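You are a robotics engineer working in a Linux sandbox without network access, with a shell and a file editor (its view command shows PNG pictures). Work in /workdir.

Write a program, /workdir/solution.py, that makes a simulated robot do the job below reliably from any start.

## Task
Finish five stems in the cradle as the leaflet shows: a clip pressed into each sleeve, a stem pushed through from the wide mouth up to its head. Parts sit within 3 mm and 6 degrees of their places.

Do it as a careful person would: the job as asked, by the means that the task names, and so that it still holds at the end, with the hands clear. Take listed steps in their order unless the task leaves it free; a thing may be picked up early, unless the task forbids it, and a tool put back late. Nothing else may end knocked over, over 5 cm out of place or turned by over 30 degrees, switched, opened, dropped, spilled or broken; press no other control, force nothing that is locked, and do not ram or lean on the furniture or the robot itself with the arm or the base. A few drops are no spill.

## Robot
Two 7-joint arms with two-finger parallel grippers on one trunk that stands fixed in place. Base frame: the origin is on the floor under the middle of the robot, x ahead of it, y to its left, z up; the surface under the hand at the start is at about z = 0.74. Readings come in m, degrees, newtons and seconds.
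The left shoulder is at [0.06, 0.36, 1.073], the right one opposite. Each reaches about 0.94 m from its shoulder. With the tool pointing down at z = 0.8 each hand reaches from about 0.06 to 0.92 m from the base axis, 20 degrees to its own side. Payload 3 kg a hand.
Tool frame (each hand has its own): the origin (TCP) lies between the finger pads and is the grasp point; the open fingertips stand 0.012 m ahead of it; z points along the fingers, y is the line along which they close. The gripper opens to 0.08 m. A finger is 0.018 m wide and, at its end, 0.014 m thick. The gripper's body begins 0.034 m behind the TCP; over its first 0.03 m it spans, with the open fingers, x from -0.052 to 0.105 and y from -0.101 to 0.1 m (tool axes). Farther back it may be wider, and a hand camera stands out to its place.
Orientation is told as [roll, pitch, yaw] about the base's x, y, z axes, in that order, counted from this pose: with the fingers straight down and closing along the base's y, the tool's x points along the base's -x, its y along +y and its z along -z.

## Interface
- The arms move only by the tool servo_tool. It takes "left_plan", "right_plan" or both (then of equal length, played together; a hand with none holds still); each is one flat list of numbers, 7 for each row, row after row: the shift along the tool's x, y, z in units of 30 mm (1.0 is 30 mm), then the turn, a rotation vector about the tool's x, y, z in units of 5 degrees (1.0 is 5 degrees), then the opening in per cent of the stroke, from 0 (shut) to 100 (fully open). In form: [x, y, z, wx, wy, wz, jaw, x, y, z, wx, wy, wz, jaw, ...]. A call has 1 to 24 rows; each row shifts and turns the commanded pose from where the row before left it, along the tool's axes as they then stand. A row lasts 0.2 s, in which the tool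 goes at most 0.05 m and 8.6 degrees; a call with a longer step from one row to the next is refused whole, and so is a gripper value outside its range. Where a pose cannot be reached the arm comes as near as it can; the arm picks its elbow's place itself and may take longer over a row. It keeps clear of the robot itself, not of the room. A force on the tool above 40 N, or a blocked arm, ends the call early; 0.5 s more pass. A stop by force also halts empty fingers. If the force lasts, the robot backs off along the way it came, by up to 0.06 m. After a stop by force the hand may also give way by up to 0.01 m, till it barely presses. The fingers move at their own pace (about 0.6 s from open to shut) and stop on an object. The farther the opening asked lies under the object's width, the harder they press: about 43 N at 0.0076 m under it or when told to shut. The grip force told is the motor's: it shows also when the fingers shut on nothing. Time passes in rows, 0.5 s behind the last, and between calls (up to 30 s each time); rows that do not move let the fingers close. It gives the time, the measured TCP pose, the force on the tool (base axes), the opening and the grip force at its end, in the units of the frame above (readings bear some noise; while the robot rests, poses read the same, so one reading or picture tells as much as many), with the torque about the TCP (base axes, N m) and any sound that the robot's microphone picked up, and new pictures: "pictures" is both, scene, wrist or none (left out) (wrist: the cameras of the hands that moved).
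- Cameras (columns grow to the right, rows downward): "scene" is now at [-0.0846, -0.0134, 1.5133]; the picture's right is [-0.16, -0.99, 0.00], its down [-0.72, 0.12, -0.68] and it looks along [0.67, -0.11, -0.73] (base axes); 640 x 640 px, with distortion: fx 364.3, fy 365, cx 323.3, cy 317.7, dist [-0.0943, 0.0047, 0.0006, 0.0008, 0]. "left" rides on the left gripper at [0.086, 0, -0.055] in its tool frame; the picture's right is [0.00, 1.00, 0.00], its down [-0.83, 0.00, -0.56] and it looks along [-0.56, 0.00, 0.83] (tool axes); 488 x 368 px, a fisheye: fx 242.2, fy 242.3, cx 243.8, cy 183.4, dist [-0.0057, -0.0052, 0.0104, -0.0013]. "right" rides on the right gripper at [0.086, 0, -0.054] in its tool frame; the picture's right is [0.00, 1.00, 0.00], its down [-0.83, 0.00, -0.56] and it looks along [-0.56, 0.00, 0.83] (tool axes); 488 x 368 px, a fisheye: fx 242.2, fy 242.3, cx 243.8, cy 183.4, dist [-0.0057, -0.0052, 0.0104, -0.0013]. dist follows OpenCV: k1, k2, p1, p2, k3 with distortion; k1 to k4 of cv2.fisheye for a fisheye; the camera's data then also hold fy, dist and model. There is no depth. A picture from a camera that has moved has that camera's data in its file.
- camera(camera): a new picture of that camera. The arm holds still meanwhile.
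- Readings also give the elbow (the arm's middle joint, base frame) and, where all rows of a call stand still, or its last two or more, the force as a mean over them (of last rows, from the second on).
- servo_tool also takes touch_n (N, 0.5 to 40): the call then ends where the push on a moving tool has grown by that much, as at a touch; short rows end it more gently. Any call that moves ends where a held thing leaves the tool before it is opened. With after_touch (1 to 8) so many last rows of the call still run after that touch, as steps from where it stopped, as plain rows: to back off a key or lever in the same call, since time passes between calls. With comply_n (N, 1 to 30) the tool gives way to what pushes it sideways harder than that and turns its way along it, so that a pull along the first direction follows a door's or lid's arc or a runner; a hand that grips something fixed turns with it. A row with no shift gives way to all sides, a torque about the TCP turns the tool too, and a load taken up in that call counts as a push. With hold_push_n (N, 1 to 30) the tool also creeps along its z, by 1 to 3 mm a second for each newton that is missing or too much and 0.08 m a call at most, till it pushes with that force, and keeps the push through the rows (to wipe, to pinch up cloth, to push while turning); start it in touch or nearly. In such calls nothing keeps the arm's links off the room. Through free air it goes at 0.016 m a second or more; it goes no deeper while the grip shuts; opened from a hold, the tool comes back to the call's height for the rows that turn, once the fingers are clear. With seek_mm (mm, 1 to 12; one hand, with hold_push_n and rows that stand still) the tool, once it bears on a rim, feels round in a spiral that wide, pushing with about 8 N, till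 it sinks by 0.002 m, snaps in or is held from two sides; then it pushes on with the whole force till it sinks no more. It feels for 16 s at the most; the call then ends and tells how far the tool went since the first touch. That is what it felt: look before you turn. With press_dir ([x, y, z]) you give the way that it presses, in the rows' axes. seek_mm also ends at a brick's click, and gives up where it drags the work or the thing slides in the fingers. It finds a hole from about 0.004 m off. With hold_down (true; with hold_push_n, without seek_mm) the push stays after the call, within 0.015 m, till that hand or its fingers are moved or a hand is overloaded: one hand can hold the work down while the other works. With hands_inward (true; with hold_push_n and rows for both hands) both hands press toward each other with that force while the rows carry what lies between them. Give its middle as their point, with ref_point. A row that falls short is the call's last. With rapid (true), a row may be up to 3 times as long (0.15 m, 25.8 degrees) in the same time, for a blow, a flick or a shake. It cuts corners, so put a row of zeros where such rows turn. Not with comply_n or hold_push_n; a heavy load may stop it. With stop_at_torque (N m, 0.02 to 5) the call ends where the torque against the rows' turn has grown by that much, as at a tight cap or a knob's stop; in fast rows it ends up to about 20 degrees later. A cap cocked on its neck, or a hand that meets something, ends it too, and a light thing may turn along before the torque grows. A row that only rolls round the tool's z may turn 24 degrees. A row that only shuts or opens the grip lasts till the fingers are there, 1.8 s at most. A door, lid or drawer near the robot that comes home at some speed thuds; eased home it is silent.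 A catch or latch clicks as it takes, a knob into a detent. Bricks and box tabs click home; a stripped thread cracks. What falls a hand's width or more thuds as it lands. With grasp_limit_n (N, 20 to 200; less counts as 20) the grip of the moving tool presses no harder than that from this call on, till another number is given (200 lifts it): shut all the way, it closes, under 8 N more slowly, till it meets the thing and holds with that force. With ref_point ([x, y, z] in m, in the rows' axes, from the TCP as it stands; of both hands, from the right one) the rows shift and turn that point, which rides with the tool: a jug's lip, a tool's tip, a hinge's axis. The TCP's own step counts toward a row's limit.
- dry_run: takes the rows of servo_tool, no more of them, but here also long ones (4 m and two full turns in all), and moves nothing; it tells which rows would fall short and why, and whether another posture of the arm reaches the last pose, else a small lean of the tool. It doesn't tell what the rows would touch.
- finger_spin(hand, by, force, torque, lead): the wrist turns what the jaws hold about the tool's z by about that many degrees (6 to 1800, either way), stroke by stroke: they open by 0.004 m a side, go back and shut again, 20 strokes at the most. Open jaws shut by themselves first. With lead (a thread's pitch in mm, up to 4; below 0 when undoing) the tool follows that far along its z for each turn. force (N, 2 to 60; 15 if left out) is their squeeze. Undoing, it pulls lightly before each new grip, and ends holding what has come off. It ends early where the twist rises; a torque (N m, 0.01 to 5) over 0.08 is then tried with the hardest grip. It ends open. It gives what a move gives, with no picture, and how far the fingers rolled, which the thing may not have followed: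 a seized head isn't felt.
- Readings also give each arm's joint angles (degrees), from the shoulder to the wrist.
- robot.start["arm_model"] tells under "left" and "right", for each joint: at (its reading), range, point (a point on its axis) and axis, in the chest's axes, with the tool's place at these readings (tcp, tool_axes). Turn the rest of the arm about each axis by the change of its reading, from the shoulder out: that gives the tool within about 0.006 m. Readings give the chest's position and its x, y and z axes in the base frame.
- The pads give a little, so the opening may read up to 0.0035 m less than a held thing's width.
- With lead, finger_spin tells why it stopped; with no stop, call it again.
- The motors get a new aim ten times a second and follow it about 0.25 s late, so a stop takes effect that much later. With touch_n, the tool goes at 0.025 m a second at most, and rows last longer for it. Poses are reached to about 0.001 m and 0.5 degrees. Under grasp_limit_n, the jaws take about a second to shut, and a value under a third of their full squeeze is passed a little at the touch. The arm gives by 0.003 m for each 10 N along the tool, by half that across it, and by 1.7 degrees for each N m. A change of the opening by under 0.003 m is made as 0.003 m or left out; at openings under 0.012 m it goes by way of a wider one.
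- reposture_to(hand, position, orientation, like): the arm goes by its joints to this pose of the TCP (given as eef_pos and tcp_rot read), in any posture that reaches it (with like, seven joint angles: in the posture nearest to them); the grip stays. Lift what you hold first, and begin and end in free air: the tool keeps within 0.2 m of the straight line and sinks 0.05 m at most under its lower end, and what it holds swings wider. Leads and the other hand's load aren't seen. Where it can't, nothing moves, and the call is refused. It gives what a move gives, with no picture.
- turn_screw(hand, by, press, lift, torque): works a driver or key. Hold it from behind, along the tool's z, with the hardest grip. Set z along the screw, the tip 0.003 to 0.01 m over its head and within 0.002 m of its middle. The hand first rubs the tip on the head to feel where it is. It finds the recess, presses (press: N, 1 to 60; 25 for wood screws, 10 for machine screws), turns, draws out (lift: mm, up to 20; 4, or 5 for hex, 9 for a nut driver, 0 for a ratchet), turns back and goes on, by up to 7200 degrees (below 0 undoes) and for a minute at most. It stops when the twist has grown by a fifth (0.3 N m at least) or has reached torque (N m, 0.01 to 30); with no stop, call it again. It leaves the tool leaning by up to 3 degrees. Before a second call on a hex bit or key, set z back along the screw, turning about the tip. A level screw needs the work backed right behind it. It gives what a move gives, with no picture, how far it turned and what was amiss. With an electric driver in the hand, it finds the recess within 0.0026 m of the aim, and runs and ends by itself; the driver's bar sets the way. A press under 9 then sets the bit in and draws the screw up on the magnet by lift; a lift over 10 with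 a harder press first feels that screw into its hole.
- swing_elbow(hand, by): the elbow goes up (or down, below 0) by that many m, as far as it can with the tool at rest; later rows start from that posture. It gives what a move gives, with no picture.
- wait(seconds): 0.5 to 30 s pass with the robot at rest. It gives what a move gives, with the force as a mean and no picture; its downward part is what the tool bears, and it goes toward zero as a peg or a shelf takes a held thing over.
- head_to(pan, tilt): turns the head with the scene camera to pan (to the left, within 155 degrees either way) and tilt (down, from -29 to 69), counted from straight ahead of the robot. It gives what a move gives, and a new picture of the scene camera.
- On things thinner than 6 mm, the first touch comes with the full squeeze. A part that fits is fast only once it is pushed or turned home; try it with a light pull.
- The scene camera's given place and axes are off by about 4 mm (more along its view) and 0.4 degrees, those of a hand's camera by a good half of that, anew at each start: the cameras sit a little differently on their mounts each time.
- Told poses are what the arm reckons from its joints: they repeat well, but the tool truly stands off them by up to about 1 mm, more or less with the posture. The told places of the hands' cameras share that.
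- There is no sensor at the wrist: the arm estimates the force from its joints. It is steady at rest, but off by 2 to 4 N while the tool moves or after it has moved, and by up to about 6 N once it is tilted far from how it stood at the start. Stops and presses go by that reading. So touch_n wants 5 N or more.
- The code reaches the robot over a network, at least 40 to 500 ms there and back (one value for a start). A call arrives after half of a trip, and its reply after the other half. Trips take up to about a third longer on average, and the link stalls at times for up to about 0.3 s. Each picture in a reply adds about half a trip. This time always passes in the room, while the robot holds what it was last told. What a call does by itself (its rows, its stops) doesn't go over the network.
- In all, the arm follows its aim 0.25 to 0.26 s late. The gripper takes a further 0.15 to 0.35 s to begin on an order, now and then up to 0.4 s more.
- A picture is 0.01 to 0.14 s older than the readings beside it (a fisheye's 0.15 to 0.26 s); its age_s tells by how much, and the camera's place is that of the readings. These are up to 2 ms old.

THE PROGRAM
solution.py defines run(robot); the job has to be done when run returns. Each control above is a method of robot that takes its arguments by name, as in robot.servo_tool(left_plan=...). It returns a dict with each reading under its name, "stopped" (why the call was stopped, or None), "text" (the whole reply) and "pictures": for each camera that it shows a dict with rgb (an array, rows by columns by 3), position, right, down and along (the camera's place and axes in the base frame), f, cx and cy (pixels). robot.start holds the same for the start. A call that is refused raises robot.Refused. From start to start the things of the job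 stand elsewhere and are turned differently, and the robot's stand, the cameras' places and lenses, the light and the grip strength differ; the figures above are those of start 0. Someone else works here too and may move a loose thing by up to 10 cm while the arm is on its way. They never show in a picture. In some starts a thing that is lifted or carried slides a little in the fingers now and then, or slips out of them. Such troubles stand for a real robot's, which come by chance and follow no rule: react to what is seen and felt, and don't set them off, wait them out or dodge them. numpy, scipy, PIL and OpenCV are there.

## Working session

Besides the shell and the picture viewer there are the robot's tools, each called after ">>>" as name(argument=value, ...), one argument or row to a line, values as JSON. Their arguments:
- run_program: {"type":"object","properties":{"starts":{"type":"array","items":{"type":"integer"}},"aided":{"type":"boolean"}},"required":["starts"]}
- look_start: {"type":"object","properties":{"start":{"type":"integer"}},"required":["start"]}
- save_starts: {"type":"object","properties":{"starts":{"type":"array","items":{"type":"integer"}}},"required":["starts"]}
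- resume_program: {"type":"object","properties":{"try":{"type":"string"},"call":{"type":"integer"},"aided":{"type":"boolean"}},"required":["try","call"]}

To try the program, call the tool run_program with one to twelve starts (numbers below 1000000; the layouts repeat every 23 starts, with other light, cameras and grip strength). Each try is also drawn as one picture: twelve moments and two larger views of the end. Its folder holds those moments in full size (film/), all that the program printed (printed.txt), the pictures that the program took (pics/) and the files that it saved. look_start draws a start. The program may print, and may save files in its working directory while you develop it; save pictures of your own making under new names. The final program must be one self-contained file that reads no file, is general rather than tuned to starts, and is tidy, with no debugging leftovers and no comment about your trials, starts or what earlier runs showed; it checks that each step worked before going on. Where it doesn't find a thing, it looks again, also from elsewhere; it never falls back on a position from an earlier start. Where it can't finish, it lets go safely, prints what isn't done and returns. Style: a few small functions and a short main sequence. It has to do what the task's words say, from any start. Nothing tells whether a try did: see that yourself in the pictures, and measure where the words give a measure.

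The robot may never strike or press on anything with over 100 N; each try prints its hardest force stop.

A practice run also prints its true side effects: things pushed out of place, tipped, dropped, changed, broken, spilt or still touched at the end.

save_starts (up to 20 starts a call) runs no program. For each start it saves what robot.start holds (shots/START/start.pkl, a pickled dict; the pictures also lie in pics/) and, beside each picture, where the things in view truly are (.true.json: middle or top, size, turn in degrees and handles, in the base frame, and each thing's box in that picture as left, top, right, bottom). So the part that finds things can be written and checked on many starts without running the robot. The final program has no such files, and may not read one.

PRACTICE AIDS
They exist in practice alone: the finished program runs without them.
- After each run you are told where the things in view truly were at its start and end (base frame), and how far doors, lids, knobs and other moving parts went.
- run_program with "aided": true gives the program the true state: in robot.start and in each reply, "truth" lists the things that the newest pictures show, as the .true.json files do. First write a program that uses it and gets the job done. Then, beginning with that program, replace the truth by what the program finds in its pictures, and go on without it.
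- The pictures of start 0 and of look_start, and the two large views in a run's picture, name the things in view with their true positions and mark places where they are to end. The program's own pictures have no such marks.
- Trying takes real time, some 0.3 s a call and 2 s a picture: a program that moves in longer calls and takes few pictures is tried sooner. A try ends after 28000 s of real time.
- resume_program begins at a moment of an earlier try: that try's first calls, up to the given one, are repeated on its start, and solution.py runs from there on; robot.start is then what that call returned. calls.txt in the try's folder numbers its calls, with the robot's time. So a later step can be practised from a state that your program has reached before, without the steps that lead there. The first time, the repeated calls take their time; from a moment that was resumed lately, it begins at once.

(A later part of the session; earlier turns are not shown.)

```bash
cd /workdir && cat src/e_plan.py src/f_job.py
```

```text
# ---------------------------------------------------------------- planning

def hand_model():
    """Points on the underside of the shut hand, and how far each moves with the opening."""
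    across = np.linspace(-1, 1, 15)
    fingers = np.vstack([grid(xs, across * outer, [z]) for xs, outer, z in (
        ((-8.7, 0, 8.7), 14, 12), ((-8.7, 8.7), 14, 4), ((-8.7, 8.7), 15, -6), ((-8.7, 8.7), 28, -20))])
    body = np.vstack([grid((-21, 0, 21), np.linspace(-100, 100, 23), [-33.5]), grid((-32, 32), across * 100, [-70]),
                      grid((-52, -36), (-16, 0, 16), (-39, -77)), grid((74, 90, 107), (-20, -7, 7, 20), (-46, -79)),
                      grid((-50, 50), (-30, 0, 30), (-105, -200))])
    spread = np.r_[np.resize(across / 2, len(fingers)), np.zeros(len(body))]
    return np.vstack([fingers, body]), np.outer(spread, [0, 1, 0])


HAND_POINTS, HAND_SPREAD = hand_model()


def hand_points(p, angles, opening):
    return p[..., None, :] + (HAND_POINTS + np.multiply.outer(opening, HAND_SPREAD)) @ np.swapaxes(attitude(angles), -1, -2)


def grasp_table(middle, angles, opening, cost, lies=0, square=False, depth=None):
    """Hand poses in a part's frame, with `middle` at a depth between the pads, or else at their lowest edge.

    `lies` is the hand's yaw to the part once the jaws have turned it; a square grasp holds it by its ends.
    """
    if depth is None:
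        between = np.array([0, 0, 12]) + np.outer(np.sign(angles[:, 1]), [-8.7, 0, 0])
        middle = middle + np.outer(np.abs(np.sin(np.radians(angles[:, 2]))) * (opening / 2 + 14), UP)
    else:
        between = np.outer(depth, [0, 0, 1])
    table = np.recarray(len(angles), [('tcp', float, 3), ('angles', float, 3), ('opening', float), ('cost', float),
                                      ('lies', float), ('square', bool)])
    table.tcp = middle - np.einsum('nij,nj->ni', attitude(angles), between)
    table.angles, table.opening, table.cost, table.lies, table.square = angles, opening, cost, lies, square
    return table


def patch_shift(lean, depth):
    """A leaning pad touches a part in a triangle: how far behind that its lowest corner is."""
    return np.sign(lean) * np.minimum(0.67 * depth / np.tan(np.radians(2 * np.abs(lean) + 1e-6)), 2 + depth / 2.2)


def sleeve_grasps():
    """By the ends, or across the barrel; an askew sleeve turns between the jaws."""
    leans = (0, 15, 25, 35, 45, -15)
    yaw, lean, x, z = grid((90, -90), leans, (0, -3, 3), (-3, 1.5)).T
    middle = heading(yaw) * patch_shift(lean, 8 - z)[:, None] + np.c_[x, 0 * x, z]
    ends = grasp_table(middle, np.c_[yaw, lean, 0 * yaw], 80.0, abs(lean - 27) / 20 + abs(x) / 2 + (z + 3) / 3,
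                       yaw, (lean > 20) & (x == 0))
    lies, askew, lean, x = grid((0, 180), range(-45, 46, 15), leans, (-21, 26)).T
    middle = heading(lies + askew) * patch_shift(lean, 7)[:, None] + np.c_[x, 0 * x, 0 * x - 4.5]
    sides = grasp_table(middle, np.c_[lies + askew, lean, 0 * lean], 28 + 0.7 * abs(askew),
                        2 + abs(askew) / 15 + abs(lean - 20) / 20, lies)
    return np.concatenate([ends, sides]).view(np.recarray)


def clip_grasps(kind):
    """Besides the square grasps: askew ones, ones by an edge, and ones in which a finger sweeps the clip along."""
    length, _, height = 2 * SHAPES[kind][0].max(axis=0)
    yaw, lean, roll, aside, sweep = grid(range(-180, 180, 15), (0, 10, 20, 25, 30, 35, 45, -15), (0, -4, 4),
                                         range(-2, 3), (0, -3, 3, -16, 16, -28, 28)).T
    lies = np.round(yaw / 90) * 90
    square = (abs(yaw) == 90) & (lean >= 20) & (roll == 0) & (aside == 0) & (sweep == 0)
    cost = abs(yaw - lies) / 20 + abs(sweep) / 8 + abs(aside) / 2 + abs(roll) / 2 + abs(lean - 22) / 30
    depth = height - np.where(square, 2.3, 1.0)
    shift = patch_shift(lean, depth) + aside * np.where(lean == 0, 4.2, 2)
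    middle = heading(yaw) * shift[:, None] + heading(yaw + 90) * sweep[:, None] + np.outer(height / 2 - depth, UP)
    opening = length + 7 + abs(yaw - lies) / 20 + 2 * np.maximum(abs(sweep) - 1, 0)
    return grasp_table(middle, np.c_[yaw, lean, roll], opening, cost, lies, square)[(roll == 0) | (abs(sweep) < 4)]


def presses():
    """Poses of the shut hand in which its lowest point is at the origin."""
    yaw, lean, roll, along = grid(range(-180, 180, 15), (0, 10, 20, 30, 40, -15), range(-16, 17, 8), (-1, 0, 1)).T
    middle = heading(yaw + 90) * (14 * np.sign(roll) + 10 * along)[:, None]
    cost = abs(roll) / 6 + abs(along) + abs(lean) / 20
    return grasp_table(middle, np.c_[yaw, lean, roll], 0.0, cost)[(roll == 0) | (along == 0)]


def tip_grasps(kind, lean, shift):
    """A clip that is taken by its ends at one lean and let go at the other falls on its next face."""
    yaw = np.array([90.0] if 'side' in kind else [90.0, -90.0])
    middle = heading(yaw) * shift + (0.6 + SHAPES[kind][0][:, 2].min()) * UP
    return grasp_table(middle, np.c_[yaw, 0 * yaw + lean, 0 * yaw], 19.0, 0, yaw)


def stem_grasps():
    """By the head; or by the shaft with the hand rolled towards the robot, which makes it reach farther."""
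    along, lean, roll, depth = grid((5, 37), (-26, -20, -14, -7, 0), range(0, -19, -2), (5, 6.5, 8)).T
    cost = 2 * (along > 15) + abs(roll) / 8 + abs(lean + 17) / 20 + (depth - 5) / 3
    table = grasp_table(np.outer(along, [1, 0, 0]), np.c_[0 * lean, lean, roll], np.where(along > 15, 14, 18), cost, depth=depth)
    return table[(along > 15) | (roll == 0)]


def pushes():
    """Poses of the shut hand in which a fingertip's corner stands behind a stem's head, beside the cord."""
    yaw, lean = grid((90, 100, 110), (25, 35, 40, 45, 50)).T
    table = grasp_table(np.array([0, 1.5, 0]), np.c_[yaw, lean, 0 * yaw], 0.0, abs(lean - 40) / 15 + (yaw - 90) / 20, depth=12 + 0 * yaw)
    table.tcp -= attitude(table.angles) @ [8.7, -14, 0]
    return table


GRASPS = {kind: clip_grasps(kind) if 'clip' in kind else sleeve_grasps() for kind in SHAPES if kind[:4] in ('clip', 'slee')}
PRESSES, STEM_GRASPS, PUSHES = presses(), stem_grasps(), pushes()


def pose_on(part, grasp):
    return part.at(grasp.tcp), grasp.angles + [part.yaw, 0, 0]


@dataclass(eq=False)
class Move:
    """A way to bring a part to a goal: the hand, its grasp, and its poses at both ends."""
    cost: float
    hand: Hand
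    grasp: np.record
    part: Thing
    goal: Thing
    start: tuple
    end: tuple


def cost_of(move):
    return move.cost


class Room:
    """The free space above the table. After failures, doubt makes the choice among grasps vary."""

    def __init__(self, heights, doubt=0):
        self.doubt = doubt
        margins = (1, 2, 4, 7, 12)
        grown = [maximum_filter(heights, 2 * margin + 1) for margin in margins]
        self.maps = [tops + (margin - 1) / 2 * (tops > TABLE + 20) for tops, margin in zip(grown, margins)]

    def leeway(self, points):
        """How many of the five ever wider margins round each set of points are free."""
        cells = cell_of(points)
        return sum((heights[cells] < points[..., 2]).all(axis=-1) for heights in self.maps)

    def cost(self, hand, p, angles, opening):
        """What the hand risks in each of the poses: infinite if it is blocked or out of reach."""
        cost = np.full(len(p), np.inf)
        near = np.flatnonzero(hand.reach(p, angles)[0])
        for some in np.array_split(near, len(near) // 1000 + 1) * (len(near) > 0):
            leeway = self.leeway(hand_points(p[some], angles[some], np.broadcast_to(opening, len(p))[some]))
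            cost[some] = np.array([np.inf, 6, 3, 1.2, 0.4, 0])[leeway]
        return cost

    def cheapest(self, hands, part, *stages):
        """The best move of a part. Each stage is a table of grasps and the place where the hand takes them up."""
        moves = []
        for hand in hands:
            cost = stages[0][0].cost + self.doubt * np.random.random(len(stages[0][0]))
            for grasps, place in stages:
                left = np.isfinite(cost)
                if left.any():
                    cost[left] += self.cost(hand, *pose_on(place, grasps[left]), grasps.opening[left])
            best = cost.argmin()
            start, end = [pose_on(place, grasps[best]) for grasps, place in (stages[0], stages[-1])]
            moves.append(Move(cost[best], hand, stages[0][0][best], part, stages[-1][1], start, end))
        return min(moves, key=cost_of)

    def straight(self, hands, part, goals):
        """The best move that finishes with a part: to a goal, the first ones rather, or else over on its next face."""
        if part.kind not in ('sleeve', 'clip'):
            move = self.cheapest(hands, part, (tip_grasps(part.kind, -22, -7), part), (tip_grasps(part.kind, 47, 6), part))
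            return replace(move, goal=replace(part, kind='clip on its side', yaw=move.end[1][0] - 90))
        square = GRASPS[part.kind][GRASPS[part.kind].square]
        moves = [self.cheapest(hands, part, (square, part), (square, replace(goal, p=goal.p + 30 * UP))) for goal in goals]
        moves = [replace(move, goal=goal, end=pose_on(goal, move.grasp)) for move, goal in zip(moves, goals)]
        return min(moves, key=lambda move: move.cost + goals.index(move.goal))

    def aside(self, hands, part, goals, spots):
        """The best move to a free spot from which the part can go straight on."""
        pick = self.cheapest(hands[:1], part, (GRASPS[part.kind], part))
        moves = []
        for spot, yaw in itertools.product(spots if pick.cost < np.inf else [], range(0, 360, 30)):
            p, angles = pose_on(Thing(part.kind, spot, yaw + pick.grasp.lies - pick.grasp.angles[0]), pick.grasp)
            risk = self.cost(pick.hand, p[None], angles[None], pick.grasp.opening)[0]
            if risk < 2:
                goal = Thing(part.kind, spot, yaw)
                onward = min(self.straight(hands, goal, goals).cost, 6)
                moves.append(replace(pick, cost=pick.cost + risk + onward, goal=goal, end=(p, angles)))
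        return min(moves, key=cost_of, default=replace(pick, cost=np.inf))

    def drag(self, hands, part):
        """The best way to slide a clip under a fingertip to where it can be gripped."""
        top, plain = SHAPES[part.kind][0][:, 2].max() * UP, GRASPS[part.kind][GRASPS[part.kind].cost < 1.5]
        moves = []
        for length, way in grid((20, 35, 50, 75, 100), range(0, 360, 15)):
            path = part.p + np.outer(np.linspace(0, length, 13), heading(way))
            floor = self.maps[1][cell_of(path)]
            goal = replace(part, p=np.r_[path[-1, :2], floor[-1]] + top)
            if floor[2:].max() < part.p[2]:
                onward = self.cheapest(hands, goal, (plain, goal)).cost + length / 30 + (part.p[2] - goal.p[2]) / 4
                if onward < min([9] + [move.cost for move in moves]):
                    move = self.cheapest(hands, part, *[(PRESSES, replace(part, p=p + top)) for p in path[::4]])
                    moves.append(replace(move, cost=move.cost + onward, goal=goal))
        return moves


# ---------------------------------------------------------------- moving about

CRUISE = TABLE + 62


class Unfinished(Exception):
    """A step of the job cannot be done."""


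class Mishap(Exception):
    """A part was lost on the way, or would not go in."""


class Rig:
    """Both hands and the bench that they work on."""

    def __init__(self, robot):
        self.left, self.right = self.hands = [Hand(robot, 'left'), Hand(robot, 'right')]
        self.bench = Bench()

    def other(self, hand):
        return self.left if hand is self.right else self.right

    def room(self, hand):
        """The free space for a hand. The other one is in its way only while it holds something."""
        heights, other = self.bench.heights(), self.other(hand)
        if other.holds():
            paint(heights, np.vstack(hand_points(other.p + grid((-50, 50), (-50, 50), [0]), other.angles, 40)))
        return Room(heights)

    def glide(self, hand, p, angles, **options):
        """Takes the hand up, over everything on the table and clear of the leaflet, to a pose at or above p."""
        room, way = self.room(hand), []
        angles = np.r_[hand.reach(p, angles)[1], angles[1:]]
        count = int(max(np.linalg.norm(p - hand.aim) / 38, np.linalg.norm(angles - hand.angles) / 7.8)) + 2
        for index, pose in enumerate(np.linspace(np.r_[hand.aim, hand.angles], np.r_[p, angles], count)):
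            q, turned = pose[:3], pose[3:]
            q[2] += max(CRUISE - hand_points(q, turned, hand.jaw)[:, 2].min(), 0)
            inward = q + np.outer(np.arange(0, 200, 4) * (0 < index < count - 1), heading(bearing(hand.shoulder - q)))
            way.append((inward[np.argmax(room.cost(hand, inward, np.tile(turned, (50, 1)), 80) < 1)], turned))
        return hand.follow(way[:1] + way, rest=1, **options)

    def park(self, hand):
        p = np.array([480.0, 540 * hand.side, 1020])
        if apart(hand.aim, p) > 50:
            twist = np.clip(hand.side * (bearing(p - hand.shoulder) - hand.angles[0]), -80, 170)
            self.glide(hand, p, np.array([bearing(p - hand.shoulder) - hand.side * twist, 0, 0]))

    def travel(self, hand, p, angles, **options):
        if not self.other(hand).holds():
            self.park(self.other(hand))
        return self.glide(hand, p, angles, **options)

    def carry(self, hand, p, angles):
        if not self.travel(hand, p, angles) or not hand.holds():
            raise Mishap

    def look_at(self, p, offsets, hands=None):
        """A picture of p, with the camera at one of the offsets from it: by choice, as far off as the first."""
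        yaw, lean, index = grid(range(-180, 180, 15), range(0, 51, 10), range(len(offsets))).T
        angles, offsets = np.c_[yaw, lean, 0 * yaw], offsets[index.astype(int)]
        axes, distance = attitude(angles), np.linalg.norm(offsets, axis=1)
        askew = np.degrees(np.arccos(np.clip((axes @ [0.31, 0, -0.95] * offsets).sum(axis=1) / distance, -1, 1)))
        options = []
        for hand in hands or self.hands:
            poses = p + offsets - axes @ hand.camera_place
            cost = (abs(distance - distance[0]) / 15 + np.where(askew < 24, askew / 25, np.inf)
                    + abs(hand.reach(poses, angles)[1] - hand.angles[0]) / 120 + apart(hand.aim, p) / 300)
            cost[askew < 24] += 2 * self.room(hand).cost(hand, poses[askew < 24], angles[askew < 24], 80)
            options.append((cost.min(), hand, poses[cost.argmin()], angles[cost.argmin()]))
        cost, hand, pose, angles = min(options, key=lambda option: option[0])
        if cost == np.inf or not self.travel(hand, pose, angles, jaw=80):
            return None
        if pose[2] < hand.aim[2]:
            hand.go(pose, touch_n=8)
        return hand.look()

    def look_down(self, p, heights, hands=None):
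        return self.look_at(p, np.outer(heights, UP), hands)

    def sweep(self, shift, height):
        """Pictures of the whole work area."""
        stops = [(self.right, 625, -270), (self.right, 830, -270), (self.right, 830, -70), (self.right, 625, -70),
                 (self.left, 625, 390), (self.left, 830, 390), (self.left, 830, 170), (self.left, 625, 170)]
        views = [self.look_down(np.array([x, y, TABLE]) + shift, [height, height + 40], [hand]) for hand, x, y in stops]
        return [view for view in views if view]

    def note_all(self, views):
        self.bench.note([thing for view in views
                         for thing in self.bench.dark_parts(view) + find_stems(view) + find_bar(view)])

    def survey(self):
        """Calibrates the hand cameras, and finds the cradle and the parts."""
        views = self.sweep(np.zeros(3), 230)
        for hand in self.hands:
            hand.camera_offset = np.median([camera_offset(view)[0] for view in views if view.hand is hand], axis=0)
        views = [View(view.picture, view.hand) for view in views]
        cradle = spot_cradle(views) or spot_cradle(views + self.sweep(np.array([-40, 90, 0]), 280))
        if not cradle:
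            raise Unfinished('the cradle was not found')
        view = self.look_down(cradle.at([0, np.mean(STRIP), 0]), [190, 230])
        self.bench.note([stem for view in views for stem in find_stems(view)])
        self.bench.furnish(fit_cradle(view, cradle), views)
        self.note_all(views + [view])
```

```bash
cd /workdir && cat src/g_steps.py
```

```text
# ---------------------------------------------------------------- sleeves and clips

def pocket_of(sleeve):
    return Thing('clip', sleeve.at([1.9, 0, 10.5]), sleeve.yaw)


def inspect(rig, part, hands=None):
    """Looks closely at a part. Gives it as it lies now (None if it is gone) and the hand that saw it."""
    bench, kind = rig.bench, part.kind.split()[0]
    for _ in range(3):
        view = rig.look_down(part.p, [80, 95, 110, 130, 160, 200] if kind == 'clip' else [160, 190, 230], hands)
        bench.things = [thing for thing in bench.things if thing is not part]
        near = [seen for seen in (bench.dark_parts(view) if view else []) if seen.kind == kind and apart(seen.p, part.p) < 45]
        if not near:
            break
        seen = min(near, key=lambda seen: apart(seen.p, part.p) - 30 * seen.score)
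        moved = apart(seen.p, part.p)
        part = read_clip(view, seen, part.yaw) if kind == 'clip' else seen
        if part.score < 0.3:
            break
        bench.note([part])
        if moved < 12:
            return part, view.hand
    rig.note_all(filter(None, [rig.look_down(part.p, [230, 270])]))
    return None, None


def plan(rig, part, goals, hands, doubt):
    """The next move for a part: straight on if that is safe enough, else to a better place."""
    room = Room(rig.bench.heights(part), doubt)
    move = room.straight(hands, part, goals)
    if move.cost < 4:
        return move
    spots = rig.bench.free_spots(part)[:60:6]
    moves = [room.aside(sorted(rig.hands, key=lambda other: other is not hand), part, goals, spots) for hand in hands]
    move = min(moves + [replace(move, cost=move.cost + 2)], key=cost_of)
    if part.kind != 'sleeve' and move.cost > 9 - doubt:
        return min([replace(move, cost=move.cost + 3 + doubt)] + room.drag(hands, part), key=cost_of)
    return move


def take(rig, move):
    """Grips the part and lifts it; True if the jaws hold it."""
    hand, (p, angles) = move.hand, move.start
    if not rig.travel(hand, p, angles, jaw=move.grasp.opening) or not hand.lower(p):
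        return False
    hand.grip(0, grasp_limit_n=30)
    move.end[0][2] += hand.p[2] - p[2]
    hand.rise(25, step=10)
    if hand.holds():
        rig.bench.things.remove(move.part)
    return hand.holds()


def drag(rig, move):
    """Slides the part under the shut fingers' tip."""
    hand, (p, angles) = move.hand, move.start
    if rig.travel(hand, p, angles, jaw=0) and hand.lower(p):
        hand.rise(-3, step=1.5)
        hand.go(hand.aim + move.end[0] - p, step=4, rest=1)
        rig.bench.things.remove(move.part)
        rig.bench.note([move.goal])
    hand.rise(20, step=10)


def set_down(rig, move):
    rig.carry(move.hand, *move.end)
    move.hand.lower(move.end[0])
    move.hand.let_go()
    rig.bench.note([move.goal])


def fetch(rig, kind, goals):
    """Gets a part into a hand that can set it in one of the goals, moving it about first if need be."""
    bench, doubt, part = rig.bench, 0, None
    for attempt in range(20):
        if not bench.loose(kind):
            rig.note_all(rig.sweep(np.array([45, 100, 0]) * (-1) ** attempt, 190))
            continue
        part, seer = inspect(rig, part if part in bench.things else max(bench.loose(kind), key=score_of))
        move = part and plan(rig, part, goals, rig.hands, doubt)
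        if part and move.hand is not seer and move.cost < np.inf:
            part, seer = inspect(rig, part, [move.hand])
            move = part and plan(rig, part, goals, [seer], doubt)
        if not part:
            continue
        if move.cost < np.inf and move.grasp.opening == 0:
            drag(rig, move)
        elif move.cost == np.inf or not take(rig, move):
            doubt, part.score = doubt + 1, part.score / 2
        elif move.goal in goals:
            return move
        else:
            set_down(rig, move)
        part = move.goal
    raise Unfinished(f'no {kind} could be taken')


def in_hand(view, move):
    """The held part as the picture shows it; the jaws have centred it, so it can only be off to their side."""
    held = replace(move.goal, p=move.goal.p + view.tcp - move.end[0])
    return view.fit(held, [0, 5, 0])


def seat_sleeve(rig, seats):
    """Sets a sleeve in one of the empty seats; gives that seat once it is seen to lie there properly."""
    move = fetch(rig, 'sleeve', seats)
    hand, seat = move.hand, move.goal
    rig.carry(hand, *move.end)
    view = hand.look()
    hand.lower(view.tcp + seat.p - in_hand(view, move).p)
    hand.let_go()
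    sleeve = hand.look().fit(seat, [5, 5, 6])
    if sleeve.score < 0.45 or apart(sleeve.p, seat.p) > 3 or abs(wrap(sleeve.yaw - seat.yaw)) > 4:
        raise Mishap
    rig.bench.seated.append(sleeve)
    return seat


def press_clip(rig, pockets):
    """Presses a clip into one of the empty pockets; gives that pocket once the clip has snapped in."""
    move = fetch(rig, 'clip', pockets)
    hand, (p, angles) = move.hand, move.end
    rig.carry(hand, p + heading(angles[0]) * (22 - 29 * np.tan(np.radians(53 - angles[1]))), angles)
    view = hand.look()
    sleeve = min(rig.bench.seated, key=lambda sleeve: apart(sleeve.p, move.goal.p))
    pocket, held = pocket_of(view.fit(sleeve, [3, 3, 2])), in_hand(view, move)
    for target in pocket.at([(0, 0, 0), (0, -1, 0), (0, 1, 0), (1.3, 0, 0), (-1.3, 0, 0)]):
        hand.settle(view.tcp + target - held.p + 3 * UP, 0.45)
        hand.rise(-3, step=1.5)
        if hand.press():
            hand.let_go()
            rig.bench.seated.append(pocket)
            return move.goal
        hand.rise(3)
    raise Mishap


def recover(rig):
    """Lays down what a hand still holds, and looks round for what was laid down or lost."""
    hand = min(rig.hands, key=lambda hand: hand.p[2])
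    if hand.holds():
        size = 'sleeve' if hand.gap > 13 else 'clip'
        spots = rig.bench.free_spots(Thing(size, hand.p, 0)) + 16 * UP
        costs = rig.room(hand).cost(hand, spots, np.tile(hand.angles, (len(spots), 1)), 80)
        spot = spots[np.argmin(costs + np.arange(len(spots)) / 50)]
        if rig.travel(hand, spot, hand.angles):
            hand.lower(spot - 12 * UP)
        hand.let_go()
    rig.note_all(filter(None, [rig.look_down(np.r_[hand.p[:2], TABLE], [190, 230, 270])]))


def fill(rig, places, step, name):
    """Repeats a step till every place is filled."""
    empty = list(places)
    for _ in range(len(places) + 8):
        try:
            empty.remove(step(rig, empty))
        except Mishap:
            recover(rig)
        if not empty:
            return
    raise Unfinished(f'{len(empty)} {name} not in place')
```

```bash
cd /workdir && cat src/h_stems.py src/z_dev.py src/x2.py src/x3.py
```

```text
# ---------------------------------------------------------------- stems

def stem_in(sleeve, short=0):
    """A stem on a sleeve's axis, short of home by so much."""
    return Thing('stem', sleeve.at([-49.5 - short, 0, 0]), sleeve.yaw)


def look_across(rig, hand, stem, along):
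    """Pictures of a place on a stem, from above and from the side."""
    views = [rig.look_at(stem.at([along, 0, 0]), grid((0, 45, 90), sides, (135, 160)) @ turn('z', stem.yaw).T, [hand])
             for sides in ((0, -20, 20), (-115, 115))]
    if not all(views):
        raise Mishap
    return views


def triangulate(above, side, points):
    """Where points of a stem are that one view shows: the other view's line of the shaft tells their heights."""
    yaw = bearing(points[1] - points[0])
    middle = np.mean(points[:2], axis=0)
    line = side.fit(Thing('shaft', middle, yaw), [0, 15, 7], side.unlike_stem)
    if line.score < 0.3:
        raise Mishap
    normal, rays = np.cross(line.p - side.place, heading(line.yaw)), points - above.place
    return above.place + rays * ((side.place - above.place) @ normal / (rays @ normal))[:, None]


def inspect_stem(rig, stem):
    """Looks closely at a loose stem, and gives it as it lies now."""
    above, side = look_across(rig, rig.right, stem, 25)
    rig.bench.things.remove(stem)
    seen = fit_stem(above, fit_stem(above, stem, [8, 8, 3]), [2, 1, 1])
    if seen.score < 0.5:
        raise Mishap
    seen.p = triangulate(above, side, seen.at(grid((25, 150, 0), [0], [0])))[2]
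    rig.bench.note([seen])
    return seen


def plan_stem(rig, stem, sleeve, doubt):
    """The best grasp, and how far short of home the arm's reach makes it let go."""
    room = Room(rig.bench.heights(stem), doubt)
    moves = []
    for short in (14, 45, 60, 75, 90, 105):
        stages = [(STEM_GRASPS, place) for place in (stem, stem_in(sleeve, 230), stem_in(sleeve, short))]
        move = room.cheapest([rig.right], stem, *stages)
        moves.append(replace(move, cost=move.cost + short / 25 + (short / 80) ** 4))
    return min(moves, key=cost_of)


def fetch_stem(rig, sleeve):
    """Gets a stem into the right hand, pointing the way of the sleeve."""
    bench, hand = rig.bench, rig.right
    if not bench.loose('stem'):
        rig.note_all(rig.sweep(np.array([20, 0, 0]), 210))
    moves = [plan_stem(rig, stem, sleeve, bench.doubt) for stem in bench.loose('stem')]
    if not moves:
        raise Mishap
    stem = min(moves, key=lambda move: move.cost - move.part.p[1] / 60).part
    move = plan_stem(rig, inspect_stem(rig, stem), sleeve, bench.doubt)
    if move.cost == np.inf or not take(rig, move):
        raise Mishap
    high = np.r_[min(hand.aim[0], 620), hand.aim[1], TABLE + 135]
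    turned = np.r_[hand.reach(high, move.end[1])[1], move.end[1][1:]]
    hand.follow([(np.r_[hand.aim[:2], high[2]], hand.angles), (high, hand.angles), (high, turned)], step=25, swing=3)
    return move


def sight_stem(rig, expected, sleeve):
    """Looks at the held stem: a point near its head, the hinge of its tip, and the tip's end."""
    above, side = look_across(rig, rig.left, expected, 185)
    line = above.fit(Thing('shaft', expected.at([140, 0, 0]), expected.yaw), [0, 15, 5], above.unlike_stem)
    tips = [above.fit(Thing('tip', line.at([63, 0, 0]), line.yaw + bend), [12, 0, 8], above.warmth) for bend in range(-30, 31, 12)]
    tip = max(tips, key=score_of)
    if min(line.score, tip.score) < 0.3:
        raise Mishap
    points = triangulate(above, side, np.array([line.at([-55, 0, 0]), tip.p, tip.at([22, 0, 0])]))
    if np.linalg.norm(points[1] - expected.at([203, 0, 0])) > 22:
        raise Mishap
    return points


def thread(rig, move, sleeve):
    """Aims the held stem's tip at the sleeve's mouth, and pushes the stem in as far as the hand can."""
    hand, (end, angles) = move.hand, move.end
    forward = heading(sleeve.yaw)
    ready = stem_in(sleeve, 232)
    start = end + ready.p - move.goal.p
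    if not hand.follow([(np.r_[start[:2], hand.aim[2]], hand.angles), (start, hand.angles)], step=25, rest=1):
        raise Mishap
    hand.settle(start, 0.7)
    rear, hinge, tip = sight_stem(rig, ready, sleeve)
    rig.park(rig.left)
    held = hand.aim
    way = [(held + sleeve.at([-44, 0, 0]) - tip, hand.angles), (held + sleeve.at([-29, 0, 0]) - tip, hand.angles),
           (held + sleeve.at([-46, 0, 0]) - hinge, hand.angles)]
    hand.follow(way[:1], step=4, rest=1)
    hand.follow(way[1:], step=3, touch_n=8)
    hand.go(end + 16 * forward * (move.grasp.opening > 15) + held - start - 0.5 * UP, touch_n=7)
    hand.grip(hand.gap + 8)
    hand.go(hand.aim - 25 * hand.axes[:, 2], step=8)


def shortfall(rig, sleeve, short):
    """How far the stem in a sleeve is short of home, from a picture of its head."""
    view = rig.look_down(stem_in(sleeve, short).at([15, 0, 0]), [120, 150, 190])
    return fit_stem(view, stem_in(sleeve, short), [14, 2, 1])


def push_home(rig, sleeve, stem):
    """Pushes the stem on with a fingertip."""
    behind = replace(stem, p=stem.at([-6, 0, 0]))
    move = Room(rig.bench.heights()).cheapest(rig.hands, stem, (PUSHES, behind), (PUSHES, stem_in(sleeve, 3)))
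    hand, (p, angles) = move.hand, move.start
    if move.cost < np.inf and rig.travel(hand, p, angles, jaw=0) and hand.lower(p):
        hand.go(hand.aim + move.end[0] - p + 6 * heading(sleeve.yaw), touch_n=6)
        hand.go(hand.p - 3 * heading(sleeve.yaw))
    hand.rise(25, step=10)


# ================================================================ DEV ONLY
import pickle, time, base64, zlib
np.set_printoptions(precision=1, suppress=True, linewidth=170)
DEV = dict(calls=0, truth=[], log=[], views=[], notes=[])
def note(*a):
    DEV['notes'].append(f"[{DEV['calls']}] " + ' '.join(map(str, a)))
def say(*a):
    note(*a); print(DEV['notes'][-1])
class Proxy:
    def __init__(self, robot):
        self.r = robot; self.start = robot.start; self.Refused = robot.Refused
    def __getattr__(self, name):
        f = getattr(self.r, name)
        def call(**k):
            reply = f(**k); DEV['calls'] += 1
            if name == 'camera':
                DEV['truth'] = reply.get('truth') or []
                DEV['views'].append(dict(call=DEV['calls'], hand=k['camera'], truth=DEV['truth'], tag=DEV.get('tag')))
            else:
                h = 'left' if 'left_plan' in k else 'right'
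                heard = [l for l in reply['text'].split('\n') if 'heard' in l or 'reach' in l]
                note(h[0], len(k.get(h + '_plan', [])) // 7, np.array(reply[h + '_eef_pos']) * 1000, np.array(reply[h + '_tcp_rot']), 'F', np.array(reply[h + '_contact_force']),
                     'gap %.1f' % (reply[h + '_finger_gap'] * 1000), {a: b for a, b in k.items() if 'plan' not in a} or '', reply['stopped'] or '', heard or '')
            return reply
        return call
TRUE_NAME = dict(slee='bare sleeve', clip='roller clip', stem='bare stem')
def true_of(part):
    ts = [t for t in DEV['truth'] if t['name'] == TRUE_NAME[part.kind[:4]]]
    if not ts: return None
    mid = part.at([101.5, 0, 0]) if part.kind == 'stem' else part.p
    t = min(ts, key=lambda t: apart(np.array(t['centre']) * 1000, mid))
    return Thing(part.kind, np.array(t['centre']) * 1000, t['yaw'], t)
def versus(part):
    t = true_of(part)
    if t is None: return f'{part.kind} {part.p} {part.yaw:.0f} s{part.score:.2f} no truth'
    return f'{part.kind} {part.p} {part.yaw:.0f} s{part.score:.2f} err {part.p - t.p} {wrap(part.yaw - t.yaw):.0f}'
_look = Hand.look
def _logged_look(self):
    v = _look(self); DEV['views'][-1].update(gap=self.gap, offset=self.camera_offset, camera_place=self.camera_place, camera_axes=self.camera_axes); return v
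Hand.look = _logged_look
def dump():
    open('notes.txt', 'w').write('\n'.join(DEV['notes'])); pickle.dump(DEV['views'], open('views.pkl', 'wb'))
def traced(name, describe, loud=False, tag=None):
    f = globals()[name]
    def g(*a, **k):
        if tag: DEV['tag'] = tag(*a)
        t0 = time.time()
        try: r = f(*a, **k)
        except Mishap: say('## MISHAP in', name); raise
        (say if loud else note)('##', name, describe(r, *a), f'{time.time() - t0:.0f}s')
        if tag: DEV['tag'] = None
        return r
    globals()[name] = g
traced('inspect', lambda r, rig, part, *a: versus(r[0]) + ' ' + r[1].name if r[0] else f'GONE {part.kind} {part.p} {part.score:.2f}', tag=lambda rig, part, *a: part.kind[:4])
traced('plan', lambda m, rig, part, goals, *a: f'{m.cost:.1f} {m.hand.name} {m.grasp.angles} o{m.grasp.opening:.0f} -> {"GOAL" if m.goal in goals else m.goal.kind} {m.goal.p} {m.goal.yaw:.0f}')
traced('take', lambda r, rig, m: f'{r} gap {m.hand.gap:.1f}')
traced('in_hand', lambda r, view, m: versus(r) + f' shift {m.goal.local(r.p - view.tcp + m.end[0])}')
traced('seat_sleeve', lambda r, rig, seats: versus(rig.bench.seated[-1]) + f' true {true_of(r) and true_of(r).p}' if r else 'FAILED')
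traced('press_clip', lambda r, rig, ps: 'snap %s' % r.p if r else 'FAILED')
def tr(name, near):
    ts = [t for t in DEV['truth'] if t['name'] == name]
    if not ts: return 'none'
    t = min(ts, key=lambda t: np.linalg.norm(np.array(t.get('pivot', t['centre'])) * 1000 - near))
    return f"{np.array(t['pivot']) * 1000} bend {t['now']} ax {t['axis']}" if 'pivot' in t else f"{np.array(t['centre']) * 1000} y{t['yaw']} t{t['tilt']} z{t['foot_top_z']}"
traced('inspect_stem', lambda r, *a: f"{r.p} mid {r.at([101.5, 0, 0])} {r.yaw:.1f} s{r.score:.2f} true {tr('bare stem', r.at([101.5, 0, 0]))}", tag=lambda *a: 'stem')
traced('fetch_stem', lambda m, *a: f'{m.cost:.1f} {m.grasp.angles} o{m.grasp.opening:.0f} goal {m.goal.p}')
traced('sight_stem', lambda r, *a: f"{r[0]} {r[1]} {r[2]} true {tr('white tip', r[1])} | {tr('bare stem', r[0])}", tag=lambda *a: 'held')
traced('shortfall', lambda r, rig, sl, *a: f"{r.p} mid {r.at([101.5, 0, 0])} {r.yaw:.1f} s{r.score:.2f} true {tr('bare stem', r.at([101.5, 0, 0]))} sleeve {tr('bare sleeve', sl.p)}", tag=lambda *a: 'head')
def checkpoint(rig):
    B = rig.bench; tup = lambda t: (t.kind, t.p, float(t.yaw), float(t.score))
    st = dict(hands=[{k: v for k, v in h.__dict__.items() if k != 'robot'} for h in rig.hands], cradle=tup(B.cradle),
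              things=list(map(tup, B.things)), seated=list(map(tup, B.seated)), leaflet=B.leaflet, fixed=B.fixed, in_the_way=B.in_the_way, calls=DEV['calls'])
    open(f"cp_{DEV['calls']}.txt", 'w').write(base64.b64encode(zlib.compress(pickle.dumps(st), 9)).decode())
def restore(robot, text):
    st = pickle.loads(zlib.decompress(base64.b64decode(text))); rig = Rig.__new__(Rig); rig.hands = []
    for d in st['hands']:
        h = Hand.__new__(Hand); h.snaps = 0; h.__dict__.update(d); h.robot = robot; rig.hands.append(h)
    rig.left, rig.right = rig.hands; rig.bench = B = Bench(); B.cradle = Thing(*st['cradle']); DEV['calls'] = st['calls']
    B.things, B.seated = [Thing(*t) for t in st['things']], [Thing(*t) for t in st['seated']]
    B.leaflet, B.fixed, B.in_the_way = st['leaflet'], st['fixed'], st['in_the_way']
    return rig

_press = Hand.press
def _logged_press(self):
    p0 = self.p; r = _press(self); note('## press', r, p0); return r
Hand.press = _logged_press
traced('drag', lambda r, rig, m: '')

def run(robot):
    robot = Proxy(robot); t0 = time.time()
    try:
        rig = Rig(robot)
        rig.survey(); B = rig.bench
        note('## cradle', B.cradle.p, B.cradle.yaw, {k: len(B.loose(k)) for k in ('sleeve', 'clip', 'stem', 'bar')})
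        fill(rig, B.seats(), seat_sleeve, 'sleeves'); say('sleeves done', int(time.time() - t0))
        fill(rig, [pocket_of(s) for s in sorted(B.seated, key=lambda s: -s.p[0])], press_clip, 'clips'); say('clips done', int(time.time() - t0))
        checkpoint(rig); rig.look_down(B.cradle.p, [170, 200])
    except Unfinished as e:
        say('Not done:', e)
    finally:
        dump()

ROLLS = [-22, -12, -6, -25, -16]
def plan_stem(rig, stem, sleeve, doubt):
    roll = ROLLS[int(round((860 - sleeve.p[0]) / 45))]
    a, b = [grasp_table(np.array([[5., 0, 0]]), np.array([[0, -20., r]]), 18, 0, depth=np.array([6.]))[0] for r in (0, roll)]
    goal = stem_in(sleeve, 14)
    return Move(1, rig.right, a, stem, goal, pose_on(stem, a), pose_on(goal, b))
def run(robot):
    robot = Proxy(robot)
    try:
        rig = restore(robot, CP); B = rig.bench
        for k in rig.hands: k.read(robot.start); k.sync()
        for sleeve in B.seats():
            move = fetch_stem(rig, sleeve)
            thread(rig, move, sleeve); rig.right.look(); note('## released', tr('bare stem', sleeve.at([50, 0, 0])))
            stem = shortfall(rig, sleeve, 0)
            if apart(stem.p, stem_in(sleeve).p) > 2:
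                push_home(rig, sleeve, stem)
                stem = shortfall(rig, sleeve, 0)
            B.seated.append(stem)
        rig.look_down(B.cradle.p, [170, 200])
    finally:
        dump()
```

```bash
cd /workdir && ls runs | tail -12 && ls runs/031* runs/031*/* | head -60 && grep "##" runs/031*/notes.txt; cat tv.py dev.py sub.py
```

```text
023_start3
024_start3
025_start3
026_start3
027_start3
028_start3
029_start3
030_start0
030_start14
030_start2
030_start6
031_start14
runs/031_start14/calls.txt
runs/031_start14/film.png
runs/031_start14/notes.txt
runs/031_start14/printed.txt
runs/031_start14/solution.py
runs/031_start14/views.pkl

runs/031_start14:
calls.txt
film
film.png
notes.txt
pics
printed.txt
solution.py
views.pkl

runs/031_start14/film:
00_0s.png
01_37s.png
02_66s.png
03_106s.png
04_154s.png
05_218s.png
06_274s.png
07_388s.png
08_543s.png
09_708s.png
10_788s.png
11_874s.png

runs/031_start14/pics:
523_right.json
523_right.png
526_right.json
526_right.png
542_left.json
542_left.png
546_left.json
546_left.png
555_right.json
555_right.png
559_right.json
559_right.png
570_right.json
570_right.png
574_right.json
574_right.png
577_right.json
577_right.png
[475] ## inspect_stem [ 696.4 -193.9  755.1] mid [ 797.8 -197.9  755.1] -2.3 s0.63 true [ 797. -199.  755.] y-2.0 t0 z[0.751, 0.759] 15s
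[481] ## take True gap 10.9 13s
[483] ## fetch_stem 1.0 [  0. -20.   0.] o18 goal [860.4 -80.8 775. ] 45s
[494] ## sight_stem [ 862.3 -213.5  775.5] [862.4 -95.6 776.6] [852.3 -79.4 788.3] true [ 888. -317.  755.] bend 8.0 ax [0.0, 0.0, 1.0] | [ 861. -197.  776.] y90.0 t22 z[0.769, 0.782] 21s
[502] ## released [ 874. -162.  753.] y91.0 t6 z[0.739, 0.768]
[506] ## shortfall [861.1 -54.4 775. ] mid [861.9  47.1 775. ] 89.6 s0.12 true [ 874. -162.  753.] y91.0 t6 z[0.739, 0.768] sleeve [860. -18. 776.] y90.0 t0 z[0.767, 0.784] 6s
[517] ## shortfall [859.  -54.5 775. ] mid [863.8  46.9 775. ] 87.2 s0.15 true [ 874. -162.  753.] y91.0 t6 z[0.739, 0.768] sleeve [860. -18. 776.] y90.0 t0 z[0.767, 0.784] 4s
[524] ## inspect_stem [ 697.  -222.2  754.5] mid [ 798.2 -230.3  754.5] -4.6 s0.66 true [ 798. -231.  755.] y-5.0 t0 z[0.751, 0.759] 9s
[527] ## take False gap 18.5 9s
[527] ## MISHAP in fetch_stem
from dev import *
import time,types
exec(''.join(open(f).read() for f in ['src/a_geometry.py','src/b_vision.py']+(['src/c_find.py'] if os.path.exists('src/c_find.py') else [])))
np.set_printoptions(precision=1,suppress=True,linewidth=170)
OFFS=pickle.load(open('tmp/offs.pkl','rb'))
_st={}
def fakehand(s,name,gap,off=None):
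    if s not in _st: _st[s]=pickle.load(open(f'shots/{s}/start.pkl','rb'))
    st=_st[s]; p=np.array(st[name+'_eef_pos'])*1000; R=turn('xyz',st[name+'_tcp_rot'])@FINGERS_DOWN
    cp,ca=camera_pose(st['pictures'][name])
    return types.SimpleNamespace(camera_place=R.T@(cp-p),camera_axes=ca@R,gap=gap,camera_offset=OFFS[s,name] if off is None else off)
def mk(s,l,off=None): return View(l['pic'],fakehand(s,l['hand'],l['gap'],off))
def truth(l,name): return [Thing(name,np.array(t['centre'])*1000,t['yaw']) for t in l['truth'] if t['name']==name]
def rv(l): return View(loadpic(l['file']),types.SimpleNamespace(camera_place=l['camera_place'],camera_axes=l['camera_axes'],gap=l['gap'],camera_offset=l['offset']))
def patch(v,t,z,half=11,res=0.1,gamma=0.55):
    u=np.arange(-half,half,res); pl=t.at(level(-u,-u,0)); pl[...,2]=z
    im=cv2.remap(v.picture['rgb'],v.project(pl).astype(np.float32),None,cv2.INTER_CUBIC)[...,::-1]
    return (255*(im/255.)**gamma).astype(np.uint8).copy()
def sheet(ims,cols,out='tmp/m.png'):
    ims=list(ims)
    while len(ims)%cols: ims.append(ims[0]*0)
    cv2.imwrite(out,np.vstack([np.hstack(ims[i:i+cols]) for i in range(0,len(ims),cols)]))
def label(im,txt): cv2.putText(im,txt,(2,12),0,0.42,(0,255,255),1); return im
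import pickle,glob,json,numpy as np,cv2,os
def rundir(s): return f'runs/018_start{s}' if s<12 else f'runs/019_start{s}'
def loadpic(f):
    c=json.load(open(f.replace('.png','.json'))); c['rgb']=cv2.imread(f)[...,::-1].copy(); return c
def survey(s):
    log=pickle.load(open(rundir(s)+'/log.pkl','rb'))
    fs=sorted(f for f in glob.glob(rundir(s)+'/pics/*.png') if not f.split('/')[-1].startswith('000'))
    for l,f in zip(log,fs): l['file']=f; l['pic']=loadpic(f)
    return log
def things(s):
    out={}
    for l in pickle.load(open(rundir(s)+'/log.pkl','rb')):
        for t in l['truth']:
            if 'centre' in t and 'yaw' in t: out[(t['name'],)+tuple(np.round(t['centre'],2) if t['name']!='roller clip' else t['centre'])]=t
    return list(out.values())
OFF=[0,50,150,100,0,100,100,50,0,100,0,100,0,100,50,150,100,100,100,100,150,100,150]
def runviews(d):
    vs=pickle.load(open(d+'/views.pkl','rb'))
    fs=sorted((f for f in glob.glob(d+'/pics/*.png') if not f.split('/')[-1].startswith('000') and 'scene' not in f),key=lambda f:int(f.split('/')[-1].split('_')[0]))
    for l,f in zip(vs,fs[-len(vs):]): l['file']=f
    return vs
def sub(f,a,b,n=1):
    f='src/'+f if not f.startswith('src/') else f
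    s=open(f).read(); assert a in s,(f,a); open(f,'w').write(s.replace(a,b) if n==0 else s.replace(a,b,n))
def between(f,a,b,new):
    f='src/'+f; s=open(f).read(); i=s.index(a); j=s.index(b,i) if b else len(s); open(f,'w').write(s[:i]+new+s[j:])
```

View /workdir/start0/pics/000_scene.png

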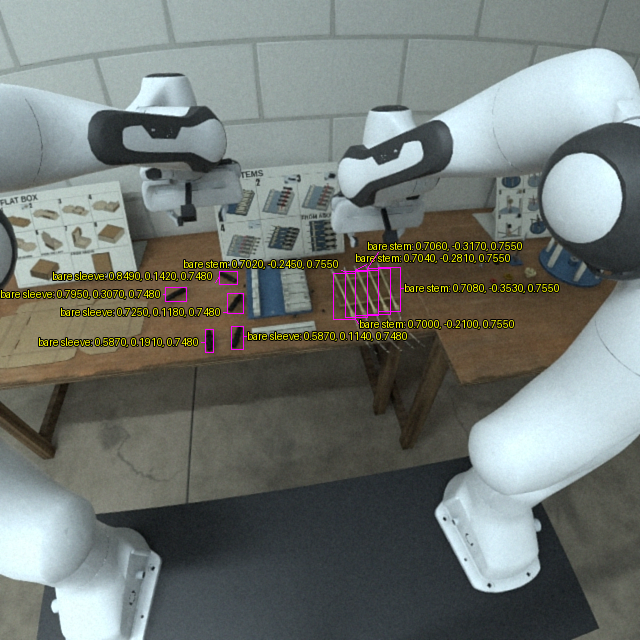

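```bash
cd /workdir && python -c "
import cv2,numpy as np
d='runs/031_start14/pics/'
ims=[cv2.imread(d+f+'.png') for f in ['523_right','526_right','542_left','546_left','555_right','559_right']]
cv2.imwrite('tmp/m.png',np.vstack([np.hstack(ims[:3]),np.hstack(ims[3:])]))
"; sed -n 1,200p runs/031_start14/notes.txt | cut -c1-200 | head -70
```

```text
[468] l 20 [ 477.4  539.9 1018.2] [   0.1   -0.1 -146.7] F [ 1.4  0.  -2.7] gap 23.5   
[469] r 16 [ 666.6 -164.3  815.6] [  0.1  19.7 150.1] F [ 1.1 -1.1 -0.5] gap 80.0   
[470] r 1 [ 666.6 -165.5  808.7] [  0.1  19.7 150.1] F [ 0.2 -0.1  1.5] gap 80.0 {'touch_n': 8}  
[471] r 2 [ 666.5 -165.5  808.8] [  0.1  19.7 150.1] F [ 0.1 -0.3  1.5] gap 80.0   
[473] r 10 [ 694.2 -228.9  834.8] [  0.1  -0.1 105.1] F [-0.4  0.7  0.2] gap 80.0   
[474] r 2 [ 694.2 -228.6  834.8] [  0.1  -0.1 105.1] F [-0.4  0.7  0.1] gap 80.0   
[475] ## inspect_stem [ 696.4 -193.9  755.1] mid [ 797.8 -197.9  755.1] -2.3 s0.63 true [ 797. -199.  755.] y-2.0 t0 z[0.751, 0.759] 15s
[476] r 17 [ 698.5 -193.4  815.8] [  0.  -20.   -2.2] F [-0.7  0.4  0.5] gap 18.2   
[477] r 2 [ 697.7 -193.9  769.2] [  0.  -20.1  -2.2] F [0.1 0.3 1.1] gap 18.2 {'touch_n': 6}  
[478] r 2 [ 698.7 -193.8  770.3] [  0.  -20.   -2.2] F [-0.5 -0.2 -0.2] gap 18.2   
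[479] r 1 [ 698.9 -193.5  760.7] [  0.  -20.1  -2.2] F [ 0.5 -0.4  1.4] gap 18.2 {'touch_n': 6}  
[480] r 1 [ 698.8 -193.5  760.2] [  0.  -20.   -2.2] F [ 0.6 -0.4  0.9] gap 10.9 {'grasp_limit_n': 30}  
[481] r 3 [ 698.8 -193.6  785.2] [  0.  -20.   -2.2] F [ 1.1  1.  -0.8] gap 10.9   
[481] ## take True gap 10.9 13s
[482] r 24 [ 618.8 -194.2  875. ] [-11.5 -19.5  47.9] F [0.5 0.3 1.1] gap 11.0   
[483] r 16 [ 618.6 -194.6  874.9] [-23.1 -18.7  97.8] F [ 0.3 -0.6  1.4] gap 11.0   
[483] ## fetch_stem 1.0 [  0. -20.   0.] o18 goal [860.4 -80.8 775. ] 45s
[484] r 16 [ 857.8 -295.8  777.7] [-23.1 -18.6  97.8] F [ 0.5 -0.7  1.2] gap 11.0   
[485] r 2 [ 857.8 -295.7  777.9] [-23.1 -18.6  97.8] F [ 0.4 -0.6  1.5] gap 11.0   
[486] r 2 [ 857.7 -296.   779.2] [-23.1 -18.6  97.8] F [ 0.1 -0.4  1.6] gap 11.0   
[487] r 2 [ 858.8 -295.9  780.1] [-23.1 -18.6  97.8] F [0.1 0.  1.1] gap 11.0   
[488] l 23 [780.2 -99.  828. ] [ -0.1  20.  165.3] F [ 0.7  0.7 -2.1] gap 80.0   
[489] l 2 [780.4 -98.9 829.1] [  0.   20.2 165.4] F [ 1.9 -0.3 -1.5] gap 80.0   
[491] l 7 [ 732.5 -111.8  817.1] [  0.5  50.  165.6] F [ 0.6 -2.4 -1.5] gap 80.0   
[492] l 1 [ 733.1 -111.3  809.4] [  0.4  50.  165.5] F [-0.6 -1.6 -1.6] gap 80.0 {'touch_n': 8}  
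[493] l 2 [ 733.  -111.2  809.3] [  0.4  49.9 165.5] F [-0.4 -1.6 -1.5] gap 80.0   
[494] ## sight_stem [ 862.3 -213.5  775.5] [862.4 -95.6 776.6] [852.3 -79.4 788.3] true [ 888. -317.  755.] bend 8.0 ax [0.0, 0.0, 1.0] | [ 861. -197.  776.] y90.0 t22 z[0.769, 0.782] 21s
[495] l 23 [ 477.9  539.3 1018.6] [   0.1   -0.1 -146.5] F [ 0.8  1.1 -0.5] gap 80.0   
[496] r 7 [ 867.  -279.3  774.6] [-23.  -18.6  97.8] F [-5.  -4.5 13.6] gap 11.0   
[497] r 12 [ 868.8 -266.2  777.3] [-23.3 -18.5  97.7] F [-2.5  0.3  3.5] gap 11.0 {'touch_n': 8} stopped in row 8 (right hand): the force on the tool changed by as much as was asked; the commanded pos
[498] r 5 [ 869.3 -257.   778.7] [-23.4 -18.4  97.7] F [-0.5 -2.6  2.8] gap 11.0 {'touch_n': 7} stopped in row 1 (right hand): the force on the tool changed by as much as was asked; the commanded pose
[499] r 1 [ 868.8 -256.5  779.4] [-23.4 -18.4  97.7] F [ 0.  -1.2  6.7] gap 18.5   
[500] r 4 [ 859.5 -265.6  797.5] [-23.4 -18.4  97.7] F [-0.2  0.3  0.3] gap 19.0   
[501] r 2 [ 859.7 -265.3  797.8] [-23.4 -18.4  97.7] F [-0.2  0.1  0.2] gap 19.0   
[502] ## released [ 874. -162.  753.] y91.0 t6 z[0.739, 0.768]
[503] r 13 [806.  -20.3 813.8] [ -0.1  19.9 150. ] F [ 0.  -0.3  0.3] gap 80.0   
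[504] r 1 [806.  -20.5 813. ] [ -0.1  19.9 149.9] F [-0.2 -0.2  1.4] gap 80.0 {'touch_n': 8}  
[505] r 2 [806.  -20.5 813.1] [ -0.1  19.9 149.9] F [-0.1 -0.2  1.4] gap 80.0   
[506] ## shortfall [861.1 -54.4 775. ] mid [861.9  47.1 775. ] 89.6 s0.12 true [ 874. -162.  753.] y91.0 t6 z[0.739, 0.768] sleeve [860. -18. 776.] y90.0 t0 z[0.767, 0.784] 6s
[507] r 8 [844.5 -74.3 814.8] [  0.2  34.9 179.6] F [ 0.1  0.5 -0.6] gap 0.0   
[508] r 2 [845.5 -74.2 814.7] [  0.2  34.9 179.6] F [-0.6  0.5 -1.2] gap 0.0   
[509] r 1 [845.3 -74.4 789. ] [  0.2  34.9 179.6] F [0.  0.  1.1] gap 0.0 {'touch_n': 6}  
[510] r 1 [845.  -74.2 779.8] [  0.2  34.9 179.6] F [-0.6  0.9  1.6] gap 0.0 {'touch_n': 6}  
[511] r 1 [844.4 -77.3 779.9] [  0.2  34.9 179.6] F [-1.   1.5 -0.3] gap 0.0 {'touch_n': 6}  
[512] r 1 [843.3 -80.  777.6] [  0.2  34.9 179.6] F [-1.   0.3  0.3] gap 0.0   
[513] r 3 [843.8 -80.1 803.1] [  0.1  34.9 179.6] F [0.2 0.6 0.3] gap 0.0   
[514] r 5 [797.1 -50.6 814.7] [ -0.1  20.1 180. ] F [ 0.8 -0.8  0.2] gap 80.0   
[515] r 1 [797.1 -51.  812.2] [ -0.1  20.1 180. ] F [ 0.5 -0.3  0.9] gap 80.0 {'touch_n': 8}  
[516] r 2 [797.2 -51.  812.5] [ -0.1  20.1 180. ] F [ 0.6 -0.2  0.8] gap 80.0   
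[517] ## shortfall [859.  -54.5 775. ] mid [863.8  46.9 775. ] 87.2 s0.15 true [ 874. -162.  753.] y91.0 t6 z[0.739, 0.768] sleeve [860. -18. 776.] y90.0 t0 z[0.767, 0.784] 4s
[518] r 9 [ 656.4 -229.8  813.7] [ -0.2  20.1 180. ] F [0.2 0.3 0.6] gap 80.0   
[519] r 1 [ 656.3 -229.8  807.5] [ -0.1  20.1 180. ] F [ 0.5 -0.5  1.6] gap 80.0 {'touch_n': 8}  
[520] r 2 [ 656.2 -229.9  807.4] [ -0.1  20.1 180. ] F [ 0.6 -0.5  1.5] gap 80.0   
[522] r 15 [ 710.  -258.8  834. ] [ 0.   0.1 89.9] F [-0.2 -0.3 -0.6] gap 80.0   
[523] r 2 [ 710.1 -258.8  834.2] [ 0.   0.1 90. ] F [ 0.  -0.2 -0.6] gap 80.0   
[524] ## inspect_stem [ 697.  -222.2  754.5] mid [ 798.2 -230.3  754.5] -4.6 s0.66 true [ 798. -231.  755.] y-5.0 t0 z[0.751, 0.759] 9s
[525] r 16 [ 699.7 -222.1  814.8] [  0.1 -20.2  -4.8] F [-1.  -0.6 -0.1] gap 18.5   
[526] r 2 [ 699.5 -222.   768.5] [  0.1 -20.2  -4.6] F [-0.2 -0.6  1. ] gap 18.5 {'touch_n': 6}  
[527] r 1 [ 699.5 -221.8  766.7] [  0.  -20.1  -4.6] F [-0.8 -1.   1.4] gap 18.5 {'touch_n': 6} stopped in row 1 (right hand): the force on the tool changed by as much as was asked; the commanded pose
[527] ## take False gap 18.5 9s
[527] ## MISHAP in fetch_stem
```

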